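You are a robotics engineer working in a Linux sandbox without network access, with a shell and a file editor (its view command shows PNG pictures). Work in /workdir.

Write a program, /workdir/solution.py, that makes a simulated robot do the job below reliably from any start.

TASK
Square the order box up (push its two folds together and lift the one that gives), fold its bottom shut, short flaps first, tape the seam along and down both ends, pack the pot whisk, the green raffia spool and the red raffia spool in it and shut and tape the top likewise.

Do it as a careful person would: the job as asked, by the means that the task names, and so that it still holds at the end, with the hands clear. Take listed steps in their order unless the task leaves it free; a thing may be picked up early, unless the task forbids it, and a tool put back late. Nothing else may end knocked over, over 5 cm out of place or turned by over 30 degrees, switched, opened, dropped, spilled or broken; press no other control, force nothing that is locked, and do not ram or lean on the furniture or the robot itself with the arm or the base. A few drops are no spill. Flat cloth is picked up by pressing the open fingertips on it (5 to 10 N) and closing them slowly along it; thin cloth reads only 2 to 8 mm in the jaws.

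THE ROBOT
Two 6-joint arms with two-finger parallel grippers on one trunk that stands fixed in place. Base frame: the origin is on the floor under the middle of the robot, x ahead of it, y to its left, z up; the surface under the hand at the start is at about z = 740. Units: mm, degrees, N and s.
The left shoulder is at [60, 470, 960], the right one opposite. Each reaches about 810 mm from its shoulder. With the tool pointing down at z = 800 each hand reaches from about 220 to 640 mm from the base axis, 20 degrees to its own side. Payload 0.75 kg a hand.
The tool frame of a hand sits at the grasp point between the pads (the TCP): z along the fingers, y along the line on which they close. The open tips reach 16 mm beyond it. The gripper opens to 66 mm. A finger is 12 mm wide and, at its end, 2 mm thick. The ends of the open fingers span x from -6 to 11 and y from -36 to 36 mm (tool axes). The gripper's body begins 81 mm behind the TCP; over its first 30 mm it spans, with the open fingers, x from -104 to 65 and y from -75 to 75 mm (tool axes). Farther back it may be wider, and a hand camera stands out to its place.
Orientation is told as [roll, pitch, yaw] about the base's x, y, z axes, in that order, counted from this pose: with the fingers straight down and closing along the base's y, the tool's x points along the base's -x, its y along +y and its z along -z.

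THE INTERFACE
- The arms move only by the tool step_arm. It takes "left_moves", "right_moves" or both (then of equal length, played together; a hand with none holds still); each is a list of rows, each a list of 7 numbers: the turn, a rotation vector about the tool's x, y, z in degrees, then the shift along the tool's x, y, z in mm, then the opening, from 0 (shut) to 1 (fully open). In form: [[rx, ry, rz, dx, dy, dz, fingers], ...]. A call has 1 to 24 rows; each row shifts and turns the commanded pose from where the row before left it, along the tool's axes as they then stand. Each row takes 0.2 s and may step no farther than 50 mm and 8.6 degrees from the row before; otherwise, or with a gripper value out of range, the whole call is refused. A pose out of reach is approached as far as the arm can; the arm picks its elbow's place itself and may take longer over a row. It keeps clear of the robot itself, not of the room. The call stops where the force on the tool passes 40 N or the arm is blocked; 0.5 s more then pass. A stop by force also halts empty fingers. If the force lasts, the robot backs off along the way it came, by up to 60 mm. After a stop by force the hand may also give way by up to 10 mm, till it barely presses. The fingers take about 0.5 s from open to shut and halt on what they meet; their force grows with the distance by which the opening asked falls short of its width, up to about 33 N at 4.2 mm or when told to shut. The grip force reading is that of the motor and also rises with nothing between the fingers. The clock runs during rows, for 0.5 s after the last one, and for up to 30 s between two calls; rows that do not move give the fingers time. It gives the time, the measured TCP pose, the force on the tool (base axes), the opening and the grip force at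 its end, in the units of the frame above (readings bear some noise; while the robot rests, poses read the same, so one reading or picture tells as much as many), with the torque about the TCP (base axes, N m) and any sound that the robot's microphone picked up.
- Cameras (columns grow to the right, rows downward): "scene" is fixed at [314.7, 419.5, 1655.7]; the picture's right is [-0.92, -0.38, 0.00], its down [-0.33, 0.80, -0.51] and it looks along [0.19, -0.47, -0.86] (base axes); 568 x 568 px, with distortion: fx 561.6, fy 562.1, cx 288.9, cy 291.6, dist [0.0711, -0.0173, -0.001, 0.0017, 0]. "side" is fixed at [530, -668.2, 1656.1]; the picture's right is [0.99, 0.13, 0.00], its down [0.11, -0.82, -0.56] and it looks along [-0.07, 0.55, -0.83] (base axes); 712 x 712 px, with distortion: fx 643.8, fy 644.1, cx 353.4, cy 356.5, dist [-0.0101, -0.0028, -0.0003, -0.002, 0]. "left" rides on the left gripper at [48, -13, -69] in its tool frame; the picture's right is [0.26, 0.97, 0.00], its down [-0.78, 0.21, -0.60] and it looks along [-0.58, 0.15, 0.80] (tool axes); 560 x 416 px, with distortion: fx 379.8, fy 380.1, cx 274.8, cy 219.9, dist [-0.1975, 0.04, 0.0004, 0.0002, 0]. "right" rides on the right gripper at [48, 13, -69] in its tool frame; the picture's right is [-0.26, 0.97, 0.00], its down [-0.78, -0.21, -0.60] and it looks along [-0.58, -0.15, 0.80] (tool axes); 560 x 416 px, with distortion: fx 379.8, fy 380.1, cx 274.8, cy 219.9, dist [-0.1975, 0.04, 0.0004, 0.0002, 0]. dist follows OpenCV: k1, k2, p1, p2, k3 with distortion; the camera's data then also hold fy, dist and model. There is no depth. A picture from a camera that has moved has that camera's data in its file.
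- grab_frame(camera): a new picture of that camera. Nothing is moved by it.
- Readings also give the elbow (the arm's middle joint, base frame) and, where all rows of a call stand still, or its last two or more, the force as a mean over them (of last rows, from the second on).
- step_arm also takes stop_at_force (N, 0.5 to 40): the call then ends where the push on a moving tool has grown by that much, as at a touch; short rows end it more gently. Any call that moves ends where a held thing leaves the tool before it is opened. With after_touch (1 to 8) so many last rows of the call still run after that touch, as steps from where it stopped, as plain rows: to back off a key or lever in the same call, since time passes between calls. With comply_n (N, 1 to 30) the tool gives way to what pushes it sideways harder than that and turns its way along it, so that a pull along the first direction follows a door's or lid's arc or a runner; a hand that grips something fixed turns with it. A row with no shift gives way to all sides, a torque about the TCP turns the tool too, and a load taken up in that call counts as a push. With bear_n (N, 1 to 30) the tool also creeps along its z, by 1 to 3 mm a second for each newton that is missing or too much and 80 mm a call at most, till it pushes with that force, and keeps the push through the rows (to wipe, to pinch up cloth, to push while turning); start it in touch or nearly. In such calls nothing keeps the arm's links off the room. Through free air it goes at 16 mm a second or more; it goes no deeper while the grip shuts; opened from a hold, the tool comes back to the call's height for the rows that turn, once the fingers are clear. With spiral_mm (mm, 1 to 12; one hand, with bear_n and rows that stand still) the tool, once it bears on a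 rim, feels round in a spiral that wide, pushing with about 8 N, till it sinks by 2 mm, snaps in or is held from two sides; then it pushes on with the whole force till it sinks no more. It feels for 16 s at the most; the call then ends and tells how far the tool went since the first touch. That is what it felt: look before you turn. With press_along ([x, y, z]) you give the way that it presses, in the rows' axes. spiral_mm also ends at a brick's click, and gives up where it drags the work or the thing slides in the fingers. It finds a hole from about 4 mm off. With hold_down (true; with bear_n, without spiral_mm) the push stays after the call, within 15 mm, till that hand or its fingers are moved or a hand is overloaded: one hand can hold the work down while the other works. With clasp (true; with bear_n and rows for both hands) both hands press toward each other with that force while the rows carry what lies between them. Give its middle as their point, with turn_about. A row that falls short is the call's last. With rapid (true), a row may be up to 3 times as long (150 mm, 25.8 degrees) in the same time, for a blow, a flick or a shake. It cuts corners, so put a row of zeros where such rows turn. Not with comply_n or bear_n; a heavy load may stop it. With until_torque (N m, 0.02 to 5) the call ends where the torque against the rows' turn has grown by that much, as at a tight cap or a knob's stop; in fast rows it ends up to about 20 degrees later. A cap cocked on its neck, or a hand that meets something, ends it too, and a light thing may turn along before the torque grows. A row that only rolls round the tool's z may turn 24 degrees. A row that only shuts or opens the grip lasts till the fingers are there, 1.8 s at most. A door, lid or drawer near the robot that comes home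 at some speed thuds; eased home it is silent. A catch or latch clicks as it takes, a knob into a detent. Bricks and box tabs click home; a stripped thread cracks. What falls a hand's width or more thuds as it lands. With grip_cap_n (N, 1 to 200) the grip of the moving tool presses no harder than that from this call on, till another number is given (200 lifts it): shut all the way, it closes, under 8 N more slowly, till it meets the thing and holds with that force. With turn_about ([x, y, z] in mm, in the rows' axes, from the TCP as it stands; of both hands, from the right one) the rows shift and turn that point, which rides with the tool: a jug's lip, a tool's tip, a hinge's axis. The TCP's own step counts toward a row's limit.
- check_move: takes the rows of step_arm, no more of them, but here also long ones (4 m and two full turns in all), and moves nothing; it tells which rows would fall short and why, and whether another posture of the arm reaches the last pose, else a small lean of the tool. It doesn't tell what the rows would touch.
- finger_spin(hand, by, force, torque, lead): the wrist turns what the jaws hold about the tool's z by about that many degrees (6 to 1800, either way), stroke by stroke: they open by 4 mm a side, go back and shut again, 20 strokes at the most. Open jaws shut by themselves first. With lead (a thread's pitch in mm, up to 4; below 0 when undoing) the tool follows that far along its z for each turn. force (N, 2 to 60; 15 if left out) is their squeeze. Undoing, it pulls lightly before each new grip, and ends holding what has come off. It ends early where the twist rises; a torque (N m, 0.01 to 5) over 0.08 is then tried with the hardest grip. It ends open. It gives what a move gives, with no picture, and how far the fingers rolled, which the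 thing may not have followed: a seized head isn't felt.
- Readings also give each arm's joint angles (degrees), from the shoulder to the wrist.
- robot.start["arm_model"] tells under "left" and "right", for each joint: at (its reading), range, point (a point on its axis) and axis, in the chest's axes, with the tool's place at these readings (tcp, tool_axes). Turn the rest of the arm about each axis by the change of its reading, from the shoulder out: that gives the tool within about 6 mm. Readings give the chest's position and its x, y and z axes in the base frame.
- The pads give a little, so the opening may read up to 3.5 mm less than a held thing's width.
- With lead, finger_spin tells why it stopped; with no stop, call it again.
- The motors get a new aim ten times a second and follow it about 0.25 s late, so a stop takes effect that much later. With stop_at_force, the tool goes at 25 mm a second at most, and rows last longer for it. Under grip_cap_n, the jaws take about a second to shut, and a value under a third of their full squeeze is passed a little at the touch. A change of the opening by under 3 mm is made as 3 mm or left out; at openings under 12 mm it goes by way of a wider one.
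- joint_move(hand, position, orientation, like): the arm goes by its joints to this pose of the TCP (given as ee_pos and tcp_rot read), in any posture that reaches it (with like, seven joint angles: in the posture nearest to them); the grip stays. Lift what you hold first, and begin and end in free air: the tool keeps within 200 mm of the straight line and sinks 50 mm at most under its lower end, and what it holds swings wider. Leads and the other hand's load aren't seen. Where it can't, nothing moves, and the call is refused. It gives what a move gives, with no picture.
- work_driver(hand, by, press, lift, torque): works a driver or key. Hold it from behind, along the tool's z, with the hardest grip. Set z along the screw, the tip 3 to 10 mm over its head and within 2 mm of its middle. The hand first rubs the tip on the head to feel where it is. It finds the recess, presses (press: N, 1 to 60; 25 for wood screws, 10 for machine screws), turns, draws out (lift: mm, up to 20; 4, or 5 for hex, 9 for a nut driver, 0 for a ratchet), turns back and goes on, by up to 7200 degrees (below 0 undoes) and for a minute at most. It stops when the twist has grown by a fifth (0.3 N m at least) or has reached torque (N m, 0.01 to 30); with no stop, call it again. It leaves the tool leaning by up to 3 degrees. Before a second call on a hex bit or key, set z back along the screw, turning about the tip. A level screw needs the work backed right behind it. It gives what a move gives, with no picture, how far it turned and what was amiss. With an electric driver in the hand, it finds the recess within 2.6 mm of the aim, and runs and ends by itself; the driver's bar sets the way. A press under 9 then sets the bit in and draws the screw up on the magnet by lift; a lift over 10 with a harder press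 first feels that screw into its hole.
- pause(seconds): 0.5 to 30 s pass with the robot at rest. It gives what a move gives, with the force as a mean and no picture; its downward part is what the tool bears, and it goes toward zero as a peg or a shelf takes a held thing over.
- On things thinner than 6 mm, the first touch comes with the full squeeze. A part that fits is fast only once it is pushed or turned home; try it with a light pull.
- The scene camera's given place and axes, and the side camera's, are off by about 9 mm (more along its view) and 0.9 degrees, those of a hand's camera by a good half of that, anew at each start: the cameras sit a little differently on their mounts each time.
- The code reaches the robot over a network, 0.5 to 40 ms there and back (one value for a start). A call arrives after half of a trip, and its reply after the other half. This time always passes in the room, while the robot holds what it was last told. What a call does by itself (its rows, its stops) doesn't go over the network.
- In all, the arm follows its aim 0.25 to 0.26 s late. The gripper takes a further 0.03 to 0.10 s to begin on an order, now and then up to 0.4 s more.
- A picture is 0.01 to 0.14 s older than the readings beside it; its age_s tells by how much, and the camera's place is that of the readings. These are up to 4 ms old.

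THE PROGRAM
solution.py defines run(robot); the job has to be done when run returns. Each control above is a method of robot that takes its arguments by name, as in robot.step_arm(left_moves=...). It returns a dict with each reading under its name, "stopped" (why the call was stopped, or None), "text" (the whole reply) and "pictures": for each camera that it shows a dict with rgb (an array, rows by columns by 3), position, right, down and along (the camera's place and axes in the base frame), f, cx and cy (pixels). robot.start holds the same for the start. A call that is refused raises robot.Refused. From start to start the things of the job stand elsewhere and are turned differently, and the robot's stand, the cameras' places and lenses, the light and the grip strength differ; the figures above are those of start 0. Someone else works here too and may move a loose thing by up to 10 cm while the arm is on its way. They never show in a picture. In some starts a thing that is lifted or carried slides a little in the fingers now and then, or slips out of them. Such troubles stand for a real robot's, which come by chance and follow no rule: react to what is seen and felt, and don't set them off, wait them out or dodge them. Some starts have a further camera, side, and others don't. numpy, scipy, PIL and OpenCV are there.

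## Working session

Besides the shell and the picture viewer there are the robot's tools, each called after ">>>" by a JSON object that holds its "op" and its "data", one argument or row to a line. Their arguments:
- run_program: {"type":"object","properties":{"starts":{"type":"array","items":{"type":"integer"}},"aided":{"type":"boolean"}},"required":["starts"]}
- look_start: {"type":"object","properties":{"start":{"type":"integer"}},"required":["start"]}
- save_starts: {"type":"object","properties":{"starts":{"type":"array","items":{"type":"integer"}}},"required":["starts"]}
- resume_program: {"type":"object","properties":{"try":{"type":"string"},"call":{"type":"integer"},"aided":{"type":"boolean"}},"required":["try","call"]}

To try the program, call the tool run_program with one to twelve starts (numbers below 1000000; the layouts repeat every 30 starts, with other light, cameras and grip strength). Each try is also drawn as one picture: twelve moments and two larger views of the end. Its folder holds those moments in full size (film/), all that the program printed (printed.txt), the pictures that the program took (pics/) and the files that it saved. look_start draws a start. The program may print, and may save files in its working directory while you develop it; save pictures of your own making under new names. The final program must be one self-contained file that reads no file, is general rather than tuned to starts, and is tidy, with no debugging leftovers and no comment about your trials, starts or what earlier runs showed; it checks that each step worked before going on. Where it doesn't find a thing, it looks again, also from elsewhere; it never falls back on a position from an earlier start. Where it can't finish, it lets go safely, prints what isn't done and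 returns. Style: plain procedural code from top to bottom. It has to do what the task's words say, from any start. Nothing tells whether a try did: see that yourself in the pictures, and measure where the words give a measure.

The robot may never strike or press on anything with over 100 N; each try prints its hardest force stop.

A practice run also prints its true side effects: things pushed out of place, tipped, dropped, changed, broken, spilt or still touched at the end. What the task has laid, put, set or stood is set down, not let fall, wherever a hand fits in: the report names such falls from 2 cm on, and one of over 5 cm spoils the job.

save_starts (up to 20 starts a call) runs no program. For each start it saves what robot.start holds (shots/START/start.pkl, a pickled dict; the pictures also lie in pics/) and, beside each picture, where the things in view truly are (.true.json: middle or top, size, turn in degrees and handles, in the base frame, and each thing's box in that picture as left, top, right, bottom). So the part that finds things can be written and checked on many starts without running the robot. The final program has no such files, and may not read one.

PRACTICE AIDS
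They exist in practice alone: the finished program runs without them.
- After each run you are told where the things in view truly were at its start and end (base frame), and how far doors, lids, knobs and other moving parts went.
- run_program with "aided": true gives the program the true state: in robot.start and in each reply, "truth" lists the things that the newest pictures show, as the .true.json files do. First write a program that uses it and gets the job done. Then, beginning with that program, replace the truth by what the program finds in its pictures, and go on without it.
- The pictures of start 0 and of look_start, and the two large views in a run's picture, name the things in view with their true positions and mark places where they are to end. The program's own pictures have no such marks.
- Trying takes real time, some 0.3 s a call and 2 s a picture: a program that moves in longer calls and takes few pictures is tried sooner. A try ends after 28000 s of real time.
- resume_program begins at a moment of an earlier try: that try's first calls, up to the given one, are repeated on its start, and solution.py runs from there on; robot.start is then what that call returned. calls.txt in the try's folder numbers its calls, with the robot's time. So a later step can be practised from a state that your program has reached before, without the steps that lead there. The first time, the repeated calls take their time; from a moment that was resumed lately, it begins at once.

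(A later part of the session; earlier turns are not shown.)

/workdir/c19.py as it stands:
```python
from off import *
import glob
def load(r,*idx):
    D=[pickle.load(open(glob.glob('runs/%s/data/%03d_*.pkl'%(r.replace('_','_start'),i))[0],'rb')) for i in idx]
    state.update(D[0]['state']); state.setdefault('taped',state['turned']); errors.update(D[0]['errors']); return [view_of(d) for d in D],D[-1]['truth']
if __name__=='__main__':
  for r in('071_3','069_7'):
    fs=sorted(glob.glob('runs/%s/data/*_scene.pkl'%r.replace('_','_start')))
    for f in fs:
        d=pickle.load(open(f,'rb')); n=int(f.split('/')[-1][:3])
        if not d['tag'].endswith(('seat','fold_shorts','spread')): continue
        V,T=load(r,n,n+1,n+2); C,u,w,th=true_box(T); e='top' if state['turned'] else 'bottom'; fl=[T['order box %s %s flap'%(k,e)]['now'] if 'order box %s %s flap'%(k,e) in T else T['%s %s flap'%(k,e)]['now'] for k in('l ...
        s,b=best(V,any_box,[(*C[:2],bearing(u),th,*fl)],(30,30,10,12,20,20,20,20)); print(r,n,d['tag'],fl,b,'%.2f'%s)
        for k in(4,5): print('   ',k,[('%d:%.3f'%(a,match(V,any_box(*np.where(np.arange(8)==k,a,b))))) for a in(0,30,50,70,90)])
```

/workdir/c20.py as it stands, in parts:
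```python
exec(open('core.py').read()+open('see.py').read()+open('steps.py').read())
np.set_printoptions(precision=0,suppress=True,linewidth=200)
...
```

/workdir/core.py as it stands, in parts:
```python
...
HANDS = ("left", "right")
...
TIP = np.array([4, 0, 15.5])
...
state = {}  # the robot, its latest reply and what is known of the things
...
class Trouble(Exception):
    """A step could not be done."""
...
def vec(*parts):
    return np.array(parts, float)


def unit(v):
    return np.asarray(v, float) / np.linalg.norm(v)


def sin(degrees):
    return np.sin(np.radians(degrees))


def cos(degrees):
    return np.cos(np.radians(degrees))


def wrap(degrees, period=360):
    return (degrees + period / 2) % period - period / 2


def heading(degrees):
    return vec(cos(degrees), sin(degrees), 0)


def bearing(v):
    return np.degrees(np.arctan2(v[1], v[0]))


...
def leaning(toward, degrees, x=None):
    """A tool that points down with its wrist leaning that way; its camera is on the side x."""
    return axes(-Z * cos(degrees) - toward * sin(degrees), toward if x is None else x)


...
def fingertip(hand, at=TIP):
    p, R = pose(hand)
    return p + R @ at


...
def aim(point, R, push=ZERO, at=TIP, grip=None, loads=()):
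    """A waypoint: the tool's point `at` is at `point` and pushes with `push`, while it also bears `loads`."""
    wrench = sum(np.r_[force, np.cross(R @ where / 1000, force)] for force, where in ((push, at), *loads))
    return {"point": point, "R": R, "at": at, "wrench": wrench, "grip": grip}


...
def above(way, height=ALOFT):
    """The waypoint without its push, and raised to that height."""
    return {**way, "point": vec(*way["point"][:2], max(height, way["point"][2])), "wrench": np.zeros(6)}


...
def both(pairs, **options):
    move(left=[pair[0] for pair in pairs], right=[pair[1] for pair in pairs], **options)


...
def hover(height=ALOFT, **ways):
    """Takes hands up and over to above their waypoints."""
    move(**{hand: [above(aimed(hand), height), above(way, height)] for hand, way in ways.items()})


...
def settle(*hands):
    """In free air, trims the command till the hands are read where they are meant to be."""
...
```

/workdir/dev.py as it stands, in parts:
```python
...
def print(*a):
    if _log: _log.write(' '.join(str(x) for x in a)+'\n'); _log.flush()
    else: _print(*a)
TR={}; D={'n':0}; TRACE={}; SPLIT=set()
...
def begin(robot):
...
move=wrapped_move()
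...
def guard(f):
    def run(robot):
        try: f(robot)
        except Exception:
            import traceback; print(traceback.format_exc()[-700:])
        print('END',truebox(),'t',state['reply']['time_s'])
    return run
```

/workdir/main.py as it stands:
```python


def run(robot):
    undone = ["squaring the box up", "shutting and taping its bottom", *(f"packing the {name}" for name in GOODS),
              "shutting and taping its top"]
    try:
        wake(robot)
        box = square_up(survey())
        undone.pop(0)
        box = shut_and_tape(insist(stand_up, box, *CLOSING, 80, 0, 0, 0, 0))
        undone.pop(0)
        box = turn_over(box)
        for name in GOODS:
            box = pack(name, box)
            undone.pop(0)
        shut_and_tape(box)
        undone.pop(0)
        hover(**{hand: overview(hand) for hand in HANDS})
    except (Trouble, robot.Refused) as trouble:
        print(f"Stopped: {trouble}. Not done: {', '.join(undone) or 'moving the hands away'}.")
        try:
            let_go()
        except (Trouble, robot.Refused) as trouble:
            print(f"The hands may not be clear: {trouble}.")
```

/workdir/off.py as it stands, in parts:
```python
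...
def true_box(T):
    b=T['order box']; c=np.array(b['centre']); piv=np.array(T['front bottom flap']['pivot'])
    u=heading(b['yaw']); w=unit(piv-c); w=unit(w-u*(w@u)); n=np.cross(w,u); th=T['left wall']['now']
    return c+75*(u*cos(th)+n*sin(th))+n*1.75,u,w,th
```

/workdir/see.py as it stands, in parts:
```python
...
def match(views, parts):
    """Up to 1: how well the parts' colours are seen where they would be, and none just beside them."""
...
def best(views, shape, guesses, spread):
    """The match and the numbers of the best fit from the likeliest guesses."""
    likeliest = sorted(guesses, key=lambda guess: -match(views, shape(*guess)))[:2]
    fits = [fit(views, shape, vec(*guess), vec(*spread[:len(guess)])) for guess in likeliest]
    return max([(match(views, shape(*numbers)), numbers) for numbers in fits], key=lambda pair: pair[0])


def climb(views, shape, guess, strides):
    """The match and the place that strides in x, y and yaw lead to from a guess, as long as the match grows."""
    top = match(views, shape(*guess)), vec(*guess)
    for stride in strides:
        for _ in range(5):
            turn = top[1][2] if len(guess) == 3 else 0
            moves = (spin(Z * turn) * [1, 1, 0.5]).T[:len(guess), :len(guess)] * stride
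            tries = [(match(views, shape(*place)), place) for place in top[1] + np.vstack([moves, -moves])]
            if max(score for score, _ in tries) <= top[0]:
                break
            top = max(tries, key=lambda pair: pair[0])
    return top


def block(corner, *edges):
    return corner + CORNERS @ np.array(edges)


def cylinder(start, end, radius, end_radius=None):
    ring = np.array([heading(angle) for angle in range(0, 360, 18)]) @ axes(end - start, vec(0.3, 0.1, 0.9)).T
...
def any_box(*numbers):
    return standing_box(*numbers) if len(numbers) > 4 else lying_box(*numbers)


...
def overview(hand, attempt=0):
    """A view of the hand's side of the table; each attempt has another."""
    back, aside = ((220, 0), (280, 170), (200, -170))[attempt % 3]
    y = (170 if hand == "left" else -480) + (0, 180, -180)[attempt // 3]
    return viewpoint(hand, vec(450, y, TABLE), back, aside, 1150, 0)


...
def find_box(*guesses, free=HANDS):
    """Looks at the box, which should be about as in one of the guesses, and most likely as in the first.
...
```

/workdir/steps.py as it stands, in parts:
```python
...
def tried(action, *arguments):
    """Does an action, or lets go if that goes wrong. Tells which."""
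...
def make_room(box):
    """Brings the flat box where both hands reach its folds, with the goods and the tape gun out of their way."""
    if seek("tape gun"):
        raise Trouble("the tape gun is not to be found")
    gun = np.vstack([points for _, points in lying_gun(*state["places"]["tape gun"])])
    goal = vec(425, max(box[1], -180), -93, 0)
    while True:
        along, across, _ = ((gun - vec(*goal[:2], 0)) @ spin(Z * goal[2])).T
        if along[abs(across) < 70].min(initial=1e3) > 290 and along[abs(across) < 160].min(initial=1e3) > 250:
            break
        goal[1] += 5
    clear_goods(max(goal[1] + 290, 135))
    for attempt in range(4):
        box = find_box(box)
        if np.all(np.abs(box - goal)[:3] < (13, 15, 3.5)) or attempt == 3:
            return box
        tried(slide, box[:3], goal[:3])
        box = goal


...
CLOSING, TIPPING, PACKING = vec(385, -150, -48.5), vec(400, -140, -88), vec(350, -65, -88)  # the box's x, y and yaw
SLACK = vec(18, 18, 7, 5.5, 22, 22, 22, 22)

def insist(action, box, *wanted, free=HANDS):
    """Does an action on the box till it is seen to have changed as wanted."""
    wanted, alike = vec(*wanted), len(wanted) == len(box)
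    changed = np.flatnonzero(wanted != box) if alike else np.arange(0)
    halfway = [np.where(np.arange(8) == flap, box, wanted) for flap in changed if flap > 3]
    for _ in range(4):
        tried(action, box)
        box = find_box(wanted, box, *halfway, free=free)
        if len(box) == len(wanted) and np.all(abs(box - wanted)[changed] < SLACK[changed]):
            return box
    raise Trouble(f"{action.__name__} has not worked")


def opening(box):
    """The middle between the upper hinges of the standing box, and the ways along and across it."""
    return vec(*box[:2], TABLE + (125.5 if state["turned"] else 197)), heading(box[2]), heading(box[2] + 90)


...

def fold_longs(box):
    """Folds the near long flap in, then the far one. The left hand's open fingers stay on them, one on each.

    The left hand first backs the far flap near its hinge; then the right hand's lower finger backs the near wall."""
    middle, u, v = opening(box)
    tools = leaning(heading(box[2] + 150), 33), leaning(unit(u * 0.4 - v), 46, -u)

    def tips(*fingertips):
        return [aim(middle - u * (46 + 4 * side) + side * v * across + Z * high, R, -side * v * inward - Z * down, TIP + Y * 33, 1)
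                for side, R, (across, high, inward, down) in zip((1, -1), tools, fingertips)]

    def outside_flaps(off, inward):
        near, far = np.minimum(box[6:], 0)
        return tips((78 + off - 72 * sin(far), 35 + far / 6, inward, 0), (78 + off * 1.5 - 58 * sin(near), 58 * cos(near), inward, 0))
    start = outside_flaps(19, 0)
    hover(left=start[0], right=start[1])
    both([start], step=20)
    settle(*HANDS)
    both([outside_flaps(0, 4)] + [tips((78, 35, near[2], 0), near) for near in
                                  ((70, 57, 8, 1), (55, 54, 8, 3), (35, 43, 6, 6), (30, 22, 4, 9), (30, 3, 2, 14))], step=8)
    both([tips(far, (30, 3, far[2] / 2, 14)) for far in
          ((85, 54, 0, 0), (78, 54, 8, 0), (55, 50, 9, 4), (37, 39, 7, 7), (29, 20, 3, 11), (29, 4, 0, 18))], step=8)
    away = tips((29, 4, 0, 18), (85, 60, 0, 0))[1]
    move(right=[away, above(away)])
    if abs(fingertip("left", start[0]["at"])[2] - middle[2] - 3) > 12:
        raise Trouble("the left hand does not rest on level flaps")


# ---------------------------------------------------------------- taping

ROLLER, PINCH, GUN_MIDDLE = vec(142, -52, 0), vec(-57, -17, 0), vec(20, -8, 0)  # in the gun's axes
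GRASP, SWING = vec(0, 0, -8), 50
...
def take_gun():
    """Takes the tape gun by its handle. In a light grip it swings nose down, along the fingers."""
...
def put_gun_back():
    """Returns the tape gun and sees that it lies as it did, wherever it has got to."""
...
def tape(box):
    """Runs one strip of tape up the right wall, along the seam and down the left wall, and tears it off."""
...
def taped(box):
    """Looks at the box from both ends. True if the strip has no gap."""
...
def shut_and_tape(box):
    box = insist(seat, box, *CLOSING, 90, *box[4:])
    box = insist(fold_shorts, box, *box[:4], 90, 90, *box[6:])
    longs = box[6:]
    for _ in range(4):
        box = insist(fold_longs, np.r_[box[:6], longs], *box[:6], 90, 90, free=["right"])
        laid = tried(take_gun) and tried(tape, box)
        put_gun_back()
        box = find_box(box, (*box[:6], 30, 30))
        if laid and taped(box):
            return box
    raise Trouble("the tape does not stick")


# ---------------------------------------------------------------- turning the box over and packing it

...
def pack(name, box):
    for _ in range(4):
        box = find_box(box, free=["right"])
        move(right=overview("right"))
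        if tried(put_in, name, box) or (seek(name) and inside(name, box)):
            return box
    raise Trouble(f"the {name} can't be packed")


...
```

View /workdir/v/a.png

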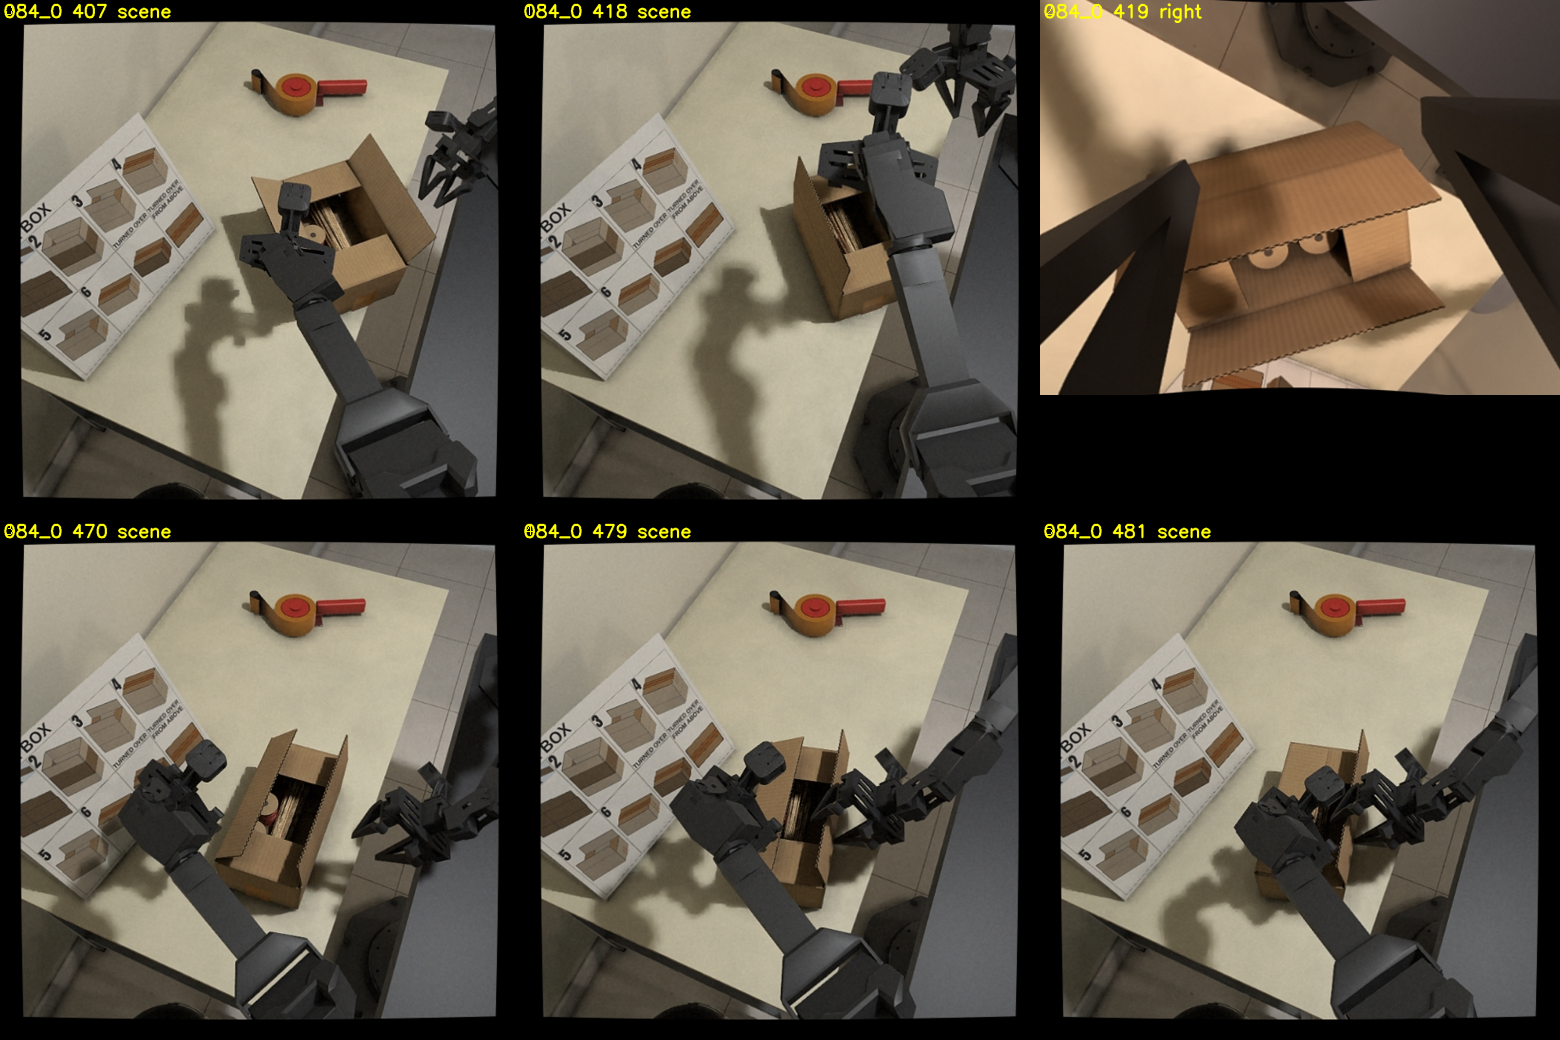

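```bash
cd /workdir; python3 - <<'E'
s=open('steps.py').read()
def sub(a,b,new):
    global s
    i=s.index(a); j=s.index(b,i); s=s[:i]+new+s[j:]
sub('def fold_longs(box):','# ---------------------------------------------------------------- taping','''def fold_longs(box):
    """Folds the near long flap in, then the far one. The left hand's open fingers stay on them, one on each.

    The left hand first backs the far flap near its hinge; then the right hand's lower finger backs the near wall.
    The left arm is soft this way, so its push is set by how far it lags or leads."""
    middle, u, v = opening(box)
    tools = leaning(heading(box[2] + 150), 33), leaning(unit(u * 0.4 - v), 46, -u)

    def tips(far, near, inward=0):
        return [aim(middle - u * (48 + 4 * side) + side * v * across + Z * high, R, -side * v * inward - Z * down, TIP + Y * 33, 1)
                for side, R, (across, high, down) in zip((1, -1), tools, (far, near))]
    near, far = 78 - 72 * sin(box[6:])
    start = tips((far + 22, min(32, 40 + box[7] / 4), 0), (max(near, 78) + 25, 44 * cos(min(box[6], 0)), 0))
    hover(left=start[0], right=start[1])
    both([start], step=20)
    settle(*HANDS)
    back, hold, push = (80, 32, 0), (30, 3, 14), 4
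    for far, near, share in ((back, (80, 45, 0), 1), (back, (68, 45, 1), 1), (back, (52, 42, 3), 1), (back, (35, 32, 6), 0.9),
                             (back, (30, 16, 10), 0.6), ((90, 46, 0), hold, 0), ((72, 46, 1), hold, 1), ((56, 42, 4), hold, 0.9),
                             ((40, 30, 8), hold, 0.6), ((30, 14, 12), hold, 0.2), ((29, 4, 18), hold, 0)):
        ways = tips(far, near, push * share)
        both([ways], step=8)
        miss = fingertip("left", ways[0]["at"]) - ways[0]["point"]
        push = np.clip(push + 0.18 * share * (miss @ v), 2, 14)
    away = tips(far, (85, 60, 0))[1]
    move(right=[away, above(away)])
    if np.linalg.norm(miss * (0.5, 0.5, 1)) > 12:
        raise Trouble("the left hand does not rest on level flaps")


''')
sub('def insist(','def opening(','''def insist(action, box, *wanted):
    """Does an action on the box till it is seen to have changed as wanted."""
    wanted, alike = vec(*wanted), len(wanted) == len(box)
    changed = np.flatnonzero(wanted != box) if alike else np.arange(0)
    halfway = [np.where(np.arange(8) == flap, box, wanted) for flap in changed if flap > 3]
    for _ in range(4):
        done = tried(action, box) or not alike
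        box = find_box(wanted, box, *halfway)
        if done and len(box) == len(wanted) and np.all(abs(box - wanted)[changed] < SLACK[changed]):
            return box
    raise Trouble(f"{action.__name__} has not worked")


''')
sub('    longs = box[6:]\n','# ---------------------------------------------------------------- turning','''    for _ in range(5):
        if tried(fold_longs, box):
            box = find_box((*box[:6], 90, 90), free=["right"])
            laid = tried(take_gun) and tried(tape, box)
            put_gun_back()
            box = find_box(box)
            if laid and taped(box):
                return box
        box = find_box(*[(*box[:6], near, far) for near in (-35, 10, 50, 90) for far in (-35, 10, 50, 90)])
        if np.any(abs(box[:3] - CLOSING) > (70, 70, 20)):
            break
    raise Trouble("the seam can't be taped")


''')
s=s.replace('''        box = find_box(box, free=["right"])
        move(right=overview("right"))''','''        box = find_box(box)
        move(right=overview("right"))''')
open('steps.py','w').write(s)
E
cat > c22.py <<'E'
from c19 import *
np.set_printoptions(precision=0)
for r,ns in (('084_0',(418,419)),('084_0',(462,463,464)),('084_0',(487,488)),('082_0',(256,257,258)),('076_18',(170,171))):
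    V,T=load(r,*ns); C,u,w,th=true_box(T); yaw=wrap(bearing(u)+90,180)-90; e='top' if state['turned'] else 'bottom'
    G=[(*C[:2],yaw,90,90,90,a,b) for a in(-35,10,50,90) for b in(-35,10,50,90)]
    s,b=best(V,any_box,G,(30,30,10,2,20,20,20,20)); print(r,ns,[T['%s %s flap'%(k,e)]['now'] for k in(('back','front') if state['turned'] else('front','back'))],b,'%.2f'%s, '90/90: %.2f'%match(V,any_box(*b[:6],90,90)))
E
python3 c22.py; cat > e1.py <<'E'
TRACE['fold_longs']=('scene',)
def go(r):
    begin(r); box=state['box']; 
    fold_longs(box); box=find_box((*box[:6],90,90),free=['right'])
    take_gun(); tape(box); put_gun_back(); print('home',TR['red tape gun']['centre'],TR['red tape gun']['yaw']); box=find_box(box); print(taped(box))
run=guard(go)
E
./mk see.py steps.py main.py dev.py e1.py
```

```text
084_0 (418, 419) [14.2, 6.4] [ 406. -145.  -49.   92.   90.   90.   90.   10.] 0.88 90/90: 0.85
084_0 (462, 463, 464) [8.4, 42.0] [439.  23. -88.  92.  90.  90.  92.  94.] 0.81 90/90: 0.81
084_0 (487, 488) [-2.6, 90.3] [452.  32. -79.  93.  90.  90.  92.  98.] 0.82 90/90: 0.82
082_0 (256, 257, 258) [90.3, 90.4] [ 384. -153.  -45.   88.   90.   90.   80.   81.] 0.90 90/90: 0.91
076_18 (170, 171) [74.2, 58.3] [ 386. -146.  -48.   90.   90.   90.   76.   92.] 0.84 90/90: 0.84
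```

>>> {"op": "resume_program", "data": {
  "try": "084_start0",
  "call": 403,
  "aided": true
}}

```text
start 0: the program ran to its end; ended at 876 s after 96 calls; force stops 0; side effects: none; picture: runs/085_start0/film.png
truly, at the start (base frame, mm): order box middle [511.0, -188.0, 742.0], turned -96.0 degrees; pot whisk middle [432.0, 15.0, 764.0], turned -86.0 degrees; order box inside top [457.0, -182.0, 818.0], turned -96.0 degrees; green raffia spool middle [552.0, 115.0, 768.0], turned -164.0 degrees; red raffia spool middle [372.0, 189.0, 768.0], turned 163.0 degrees; order box left bottom flap middle [423.0, -116.0, 748.0], turned to 0.0 degrees (shut 90.0, open 0.0); order box back bottom flap middle [397.0, -327.0, 751.0], turned to 0.0 degrees (shut 90.0, open 0.0); order box front bottom flap middle [413.0, -178.0, 742.0], turned to 0.0 degrees (shut 90.0, open 0.0); order box right bottom flap middle [394.0, -389.0, 744.0], turned to -0.0 degrees (shut 90.0, open 0.0); order box back wall middle [495.0, -337.0, 751.0], turned to 178.0 degrees (shut 90.0, open 0.0); order box left wall middle [518.0, -126.0, 748.0], turned to 2.0 degrees (shut 90.0, open 0.0); order box right wall middle [488.0, -400.0, 744.0], turned to 2.0 degrees (shut 90.0, open 0.0); order box back top flap middle [593.0, -348.0, 751.0], turned to 0.0 degrees (shut 90.0, open 0.0); order box front top flap middle [609.0, -199.0, 742.0], turned to 0.0 degrees (shut 90.0, open 0.0); order box left top flap middle [612.0, -136.0, 748.0], turned to 0.0 degrees (shut 90.0, open 0.0); order box right top flap middle [583.0, -410.0, 744.0], turned to -0.0 degrees (shut 90.0, open 0.0)
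truly, at the end (base frame, mm): order box middle [446.0, -99.0, 802.0], turned -47.0 degrees; pot whisk middle [389.0, -159.0, 772.0], turned -137.0 degrees; green raffia spool middle [392.0, -89.0, 774.0], turned -102.0 degrees; red raffia spool middle [441.0, -140.0, 771.0], turned -122.0 degrees; order box left top flap middle [324.0, -78.0, 859.0], turned to 90.0 degrees (shut 90.0, open 0.0); order box right top flap middle [459.0, -229.0, 859.0], turned to 90.0 degrees (shut 90.0, open 0.0); order box left wall middle [297.0, -51.0, 802.0], turned to 87.4 degrees (shut 90.0, open 0.0); order box right wall middle [486.0, -256.0, 802.0], turned to 87.4 degrees (shut 90.0, open 0.0); order box left bottom flap middle [324.0, -78.0, 745.0], turned to 89.7 degrees (shut 90.0, open 0.0); order box back top flap middle [365.0, -182.0, 863.0], turned to 90.2 degrees (shut 90.0, open 0.0); order box front top flap middle [418.0, -125.0, 863.0], turned to 90.3 degrees (shut 90.0, open 0.0); order box right bottom flap middle [459.0, -229.0, 745.0], turned to 89.7 degrees (shut 90.0, open 0.0); order box back wall middle [337.0, -208.0, 802.0], turned to 92.6 degrees (shut 90.0, open 0.0); order box back bottom flap middle [365.0, -182.0, 742.0], turned to 90.0 degrees (shut 90.0, open 0.0); order box front bottom flap middle [418.0, -125.0, 742.0], turned to 90.0 degrees (shut 90.0, open 0.0); red tape gun middle [611.0, -591.0, 769.0], turned 26.0 degrees
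truly, parts that move: order box left bottom flap turns from 90 (shut) to 0 (open) degrees: 0 at the start, 0 to 92.2 on the way, 89.7 at the end; order box back bottom flap turns from 90 (shut) to 0 (open) degrees: 0 at the start, 0 to 90.4 on the way, 90 at the end; order box front bottom flap turns from 90 (shut) to 0 (open) degrees: 0 at the start, 0 to 90.3 on the way, 90 at the end; order box right bottom flap turns from 90 (shut) to 0 (open) degrees: -0 at the start, -0 to 92.9 on the way, 89.7 at the end; order box back wall turns from 90 (shut) to 0 (open) degrees: 178 at the start, 92.4 to 178 on the way, 92.6 at the end; order box left wall turns from 90 (shut) to 0 (open) degrees: 2 at the start, 2 to 87.6 on the way, 87.4 at the end; order box right wall turns from 90 (shut) to 0 (open) degrees: 2 at the start, 2 to 87.6 on the way, 87.4 at the end; order box back top flap turns from 90 (shut) to 0 (open) degrees: 0 at the start, -61.4 to 90.3 on the way, 90.2 at the end
```

```bash
cd /workdir; cat > M <<'E'
#!/bin/bash
# short log
cd /workdir; ./L 400 ${2:--} | grep -v 'heard: rip' | sed 's/yaw //; s/ q\[[^]]*\]//g; s/wz -\?100 //; s/ bot \(89\|90\) \(89\|90\) 90 90//; s/ top -\?[012] -\?[012] -\?[012] -\?[012]$//; s/the force on the tool passed its limit at//; s/  */ /g; s/stopped in row/STOP/' | awk '/^ ?#[0-9]+ T\[/{printf "%s", $0; next} {printf "\n%s", $0} END{print ""}' | cut -c1-${1:-170}
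E
chmod +x M; ./M
```

```text
085_start0

resumed 084_start0/state/708.9.pkl fold_shorts 0.4
 fold_longs:1027 l e[1 2 0] F[-12 13 -6] w66 | r e[0 -1 2] F[6 3 3] w66 #405 T[390 -157 802] -48 th 88 top 87 89 -59 -30
 fold_longs:1028 l e[3 1 2] F[1 -1 5] w66 | r e[3 -4 2] F[1 -1 1] w66 #407 T[390 -157 802] -48 th 88 top 87 89 -59 -30
 fold_longs:1035 l e[23 9 7] F[2 12 7] w66 | r e[-0 2 -0] F[-8 -9 1] w65 #411 T[383 -169 802] -49 th 88 top 87 89 -32 15
 fold_longs:1035 l e[-23 -18 7] F[4 2 4] w66 | r e[0 3 1] F[-8 -7 -0] w65 #413 T[385 -164 803] -47 th 88 top 88 89 27 25
 fold_longs:1035 l e[-12 -9 4] F[-1 4 2] w66 | r e[-0 3 1] F[-7 -8 5] w66 #415 T[392 -159 802] -47 th 88 top 87 89 21 34
 fold_longs:1035 l e[-6 -6 3] F[-6 10 2] w66 | r e[-2 2 -2] F[-8 -6 7] w66 #417 T[392 -158 802] -48 th 88 top 87 89 15 54
 fold_longs:1035 l e[-3 -4 3] F[-4 6 2] w66 | r e[-0 3 0] F[-9 -7 17] w66 #419 T[394 -156 802] -48 th 88 top 87 89 14 70
 fold_longs:1035 l e[-2 1 -8] F[1 -3 -5] w66 | r e[-1 1 -3] F[3 5 12] w66 #421 T[393 -157 802] -48 th 88 top 90 90 6 90
 fold_longs:1035 l e[-1 2 -4] F[-6 12 -1] w66 | r e[-1 1 -3] F[-2 2 10] w66 #423 T[393 -157 803] -48 th 88 top 90 90 12 90
 fold_longs:1035 l e[1 2 -5] F[-6 16 2] w66 | r e[-1 1 -3] F[0 3 10] w66 #425 T[393 -157 802] -48 th 88 top 90 90 30 90
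 fold_longs:1035 l e[5 3 -6] F[-4 14 8] w66 | r e[-1 1 -3] F[0 2 9] w66 #427 T[393 -157 802] -48 th 88 top 90 90 55 90
 fold_longs:1035 l e[6 5 -11] F[3 -0 11] w66 | r e[-1 1 -3] F[1 5 10] w66 #429 T[393 -157 802] -48 th 88 top 90 90 89 90
 fold_longs:1035 l e[7 6 -2] F[8 -6 24] w66 | r e[-1 1 -3] F[4 6 11] w66 #431 T[393 -157 802] -48 th 88 top 90 90 90 90
 fold_longs:1039 r e[-5 5 -2] F[1 2 -5] w66 #433 T[393 -157 802] -48 th 88 top 90 90 90 90
go@436 #436 [394 -158 -48 93 90 90 91 90] 0.85 T[393 -157 802] -48 th 88 top 90 90 90 90
#446 reach_for tape 0.78 [616 -585 26] err [8 6]
#456 roller_offset [-37 29]
#458 roller_offset [-25 32]
 #478 tape:1190 heard: snap
home [611.0, -591.0, 769.0] 26.0
go@495 #495 [392 -153 -47 93 90 90 91 90] 0.90 T[392 -154 802] -47 th 87 top 90 90 90 90
#498 tape_shades min 0.39 med 0.47 nan 0
#499 tape_shades min 0.14 med 0.55 nan 0 [61 61 61 61 60 60 60 58 57 57 54 53 53 51 51 17 14 14 14 16]
True
END T[392 -154 802] -47 th 87 top 90 90 90 90 t 875.5
```

```bash
cd /workdir; python3 - <<'E'
s=open('steps.py').read()
s=s.replace('push = np.clip(push + 0.18 * share * (miss @ v), 2, 14)','push = np.clip(push + 0.13 * share * (miss @ v), 2, 14)').replace('(30, 3, 14), 4\n','(30, 3, 14), 4.5\n')
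s=s.replace('''    near, far = 78 - 72 * sin(box[6:])
    start = tips((far + 22, min(32, 40 + box[7] / 4), 0), (max(near, 78) + 25, 44 * cos(min(box[6], 0)), 0))''','''    near, far = np.minimum(box[6:], (0, 20))
    start = tips((100 - 72 * sin(far), min(32, 40 + far / 4), 0), (103 - 72 * sin(near), 44 * cos(near), 0))''')
s=s.replace('''    for _ in range(5):
        if tried(fold_longs, box):''','''    near = box[6]
    for _ in range(5):
        if tried(fold_longs, np.r_[box[:6], near, box[7]]):''').replace('''[(*box[:6], near, far) for near in (-35, 10, 50, 90) for far in (-35, 10, 50, 90)]''','''[(*box[:6], flap, flap) for flap in (-35, 10, 50, 90)]''')
open('steps.py','w').write(s)
E
echo "run=guard(run)" > e1.py; ./mk see.py steps.py main.py dev.py e1.py
```

```text
(no output)
```

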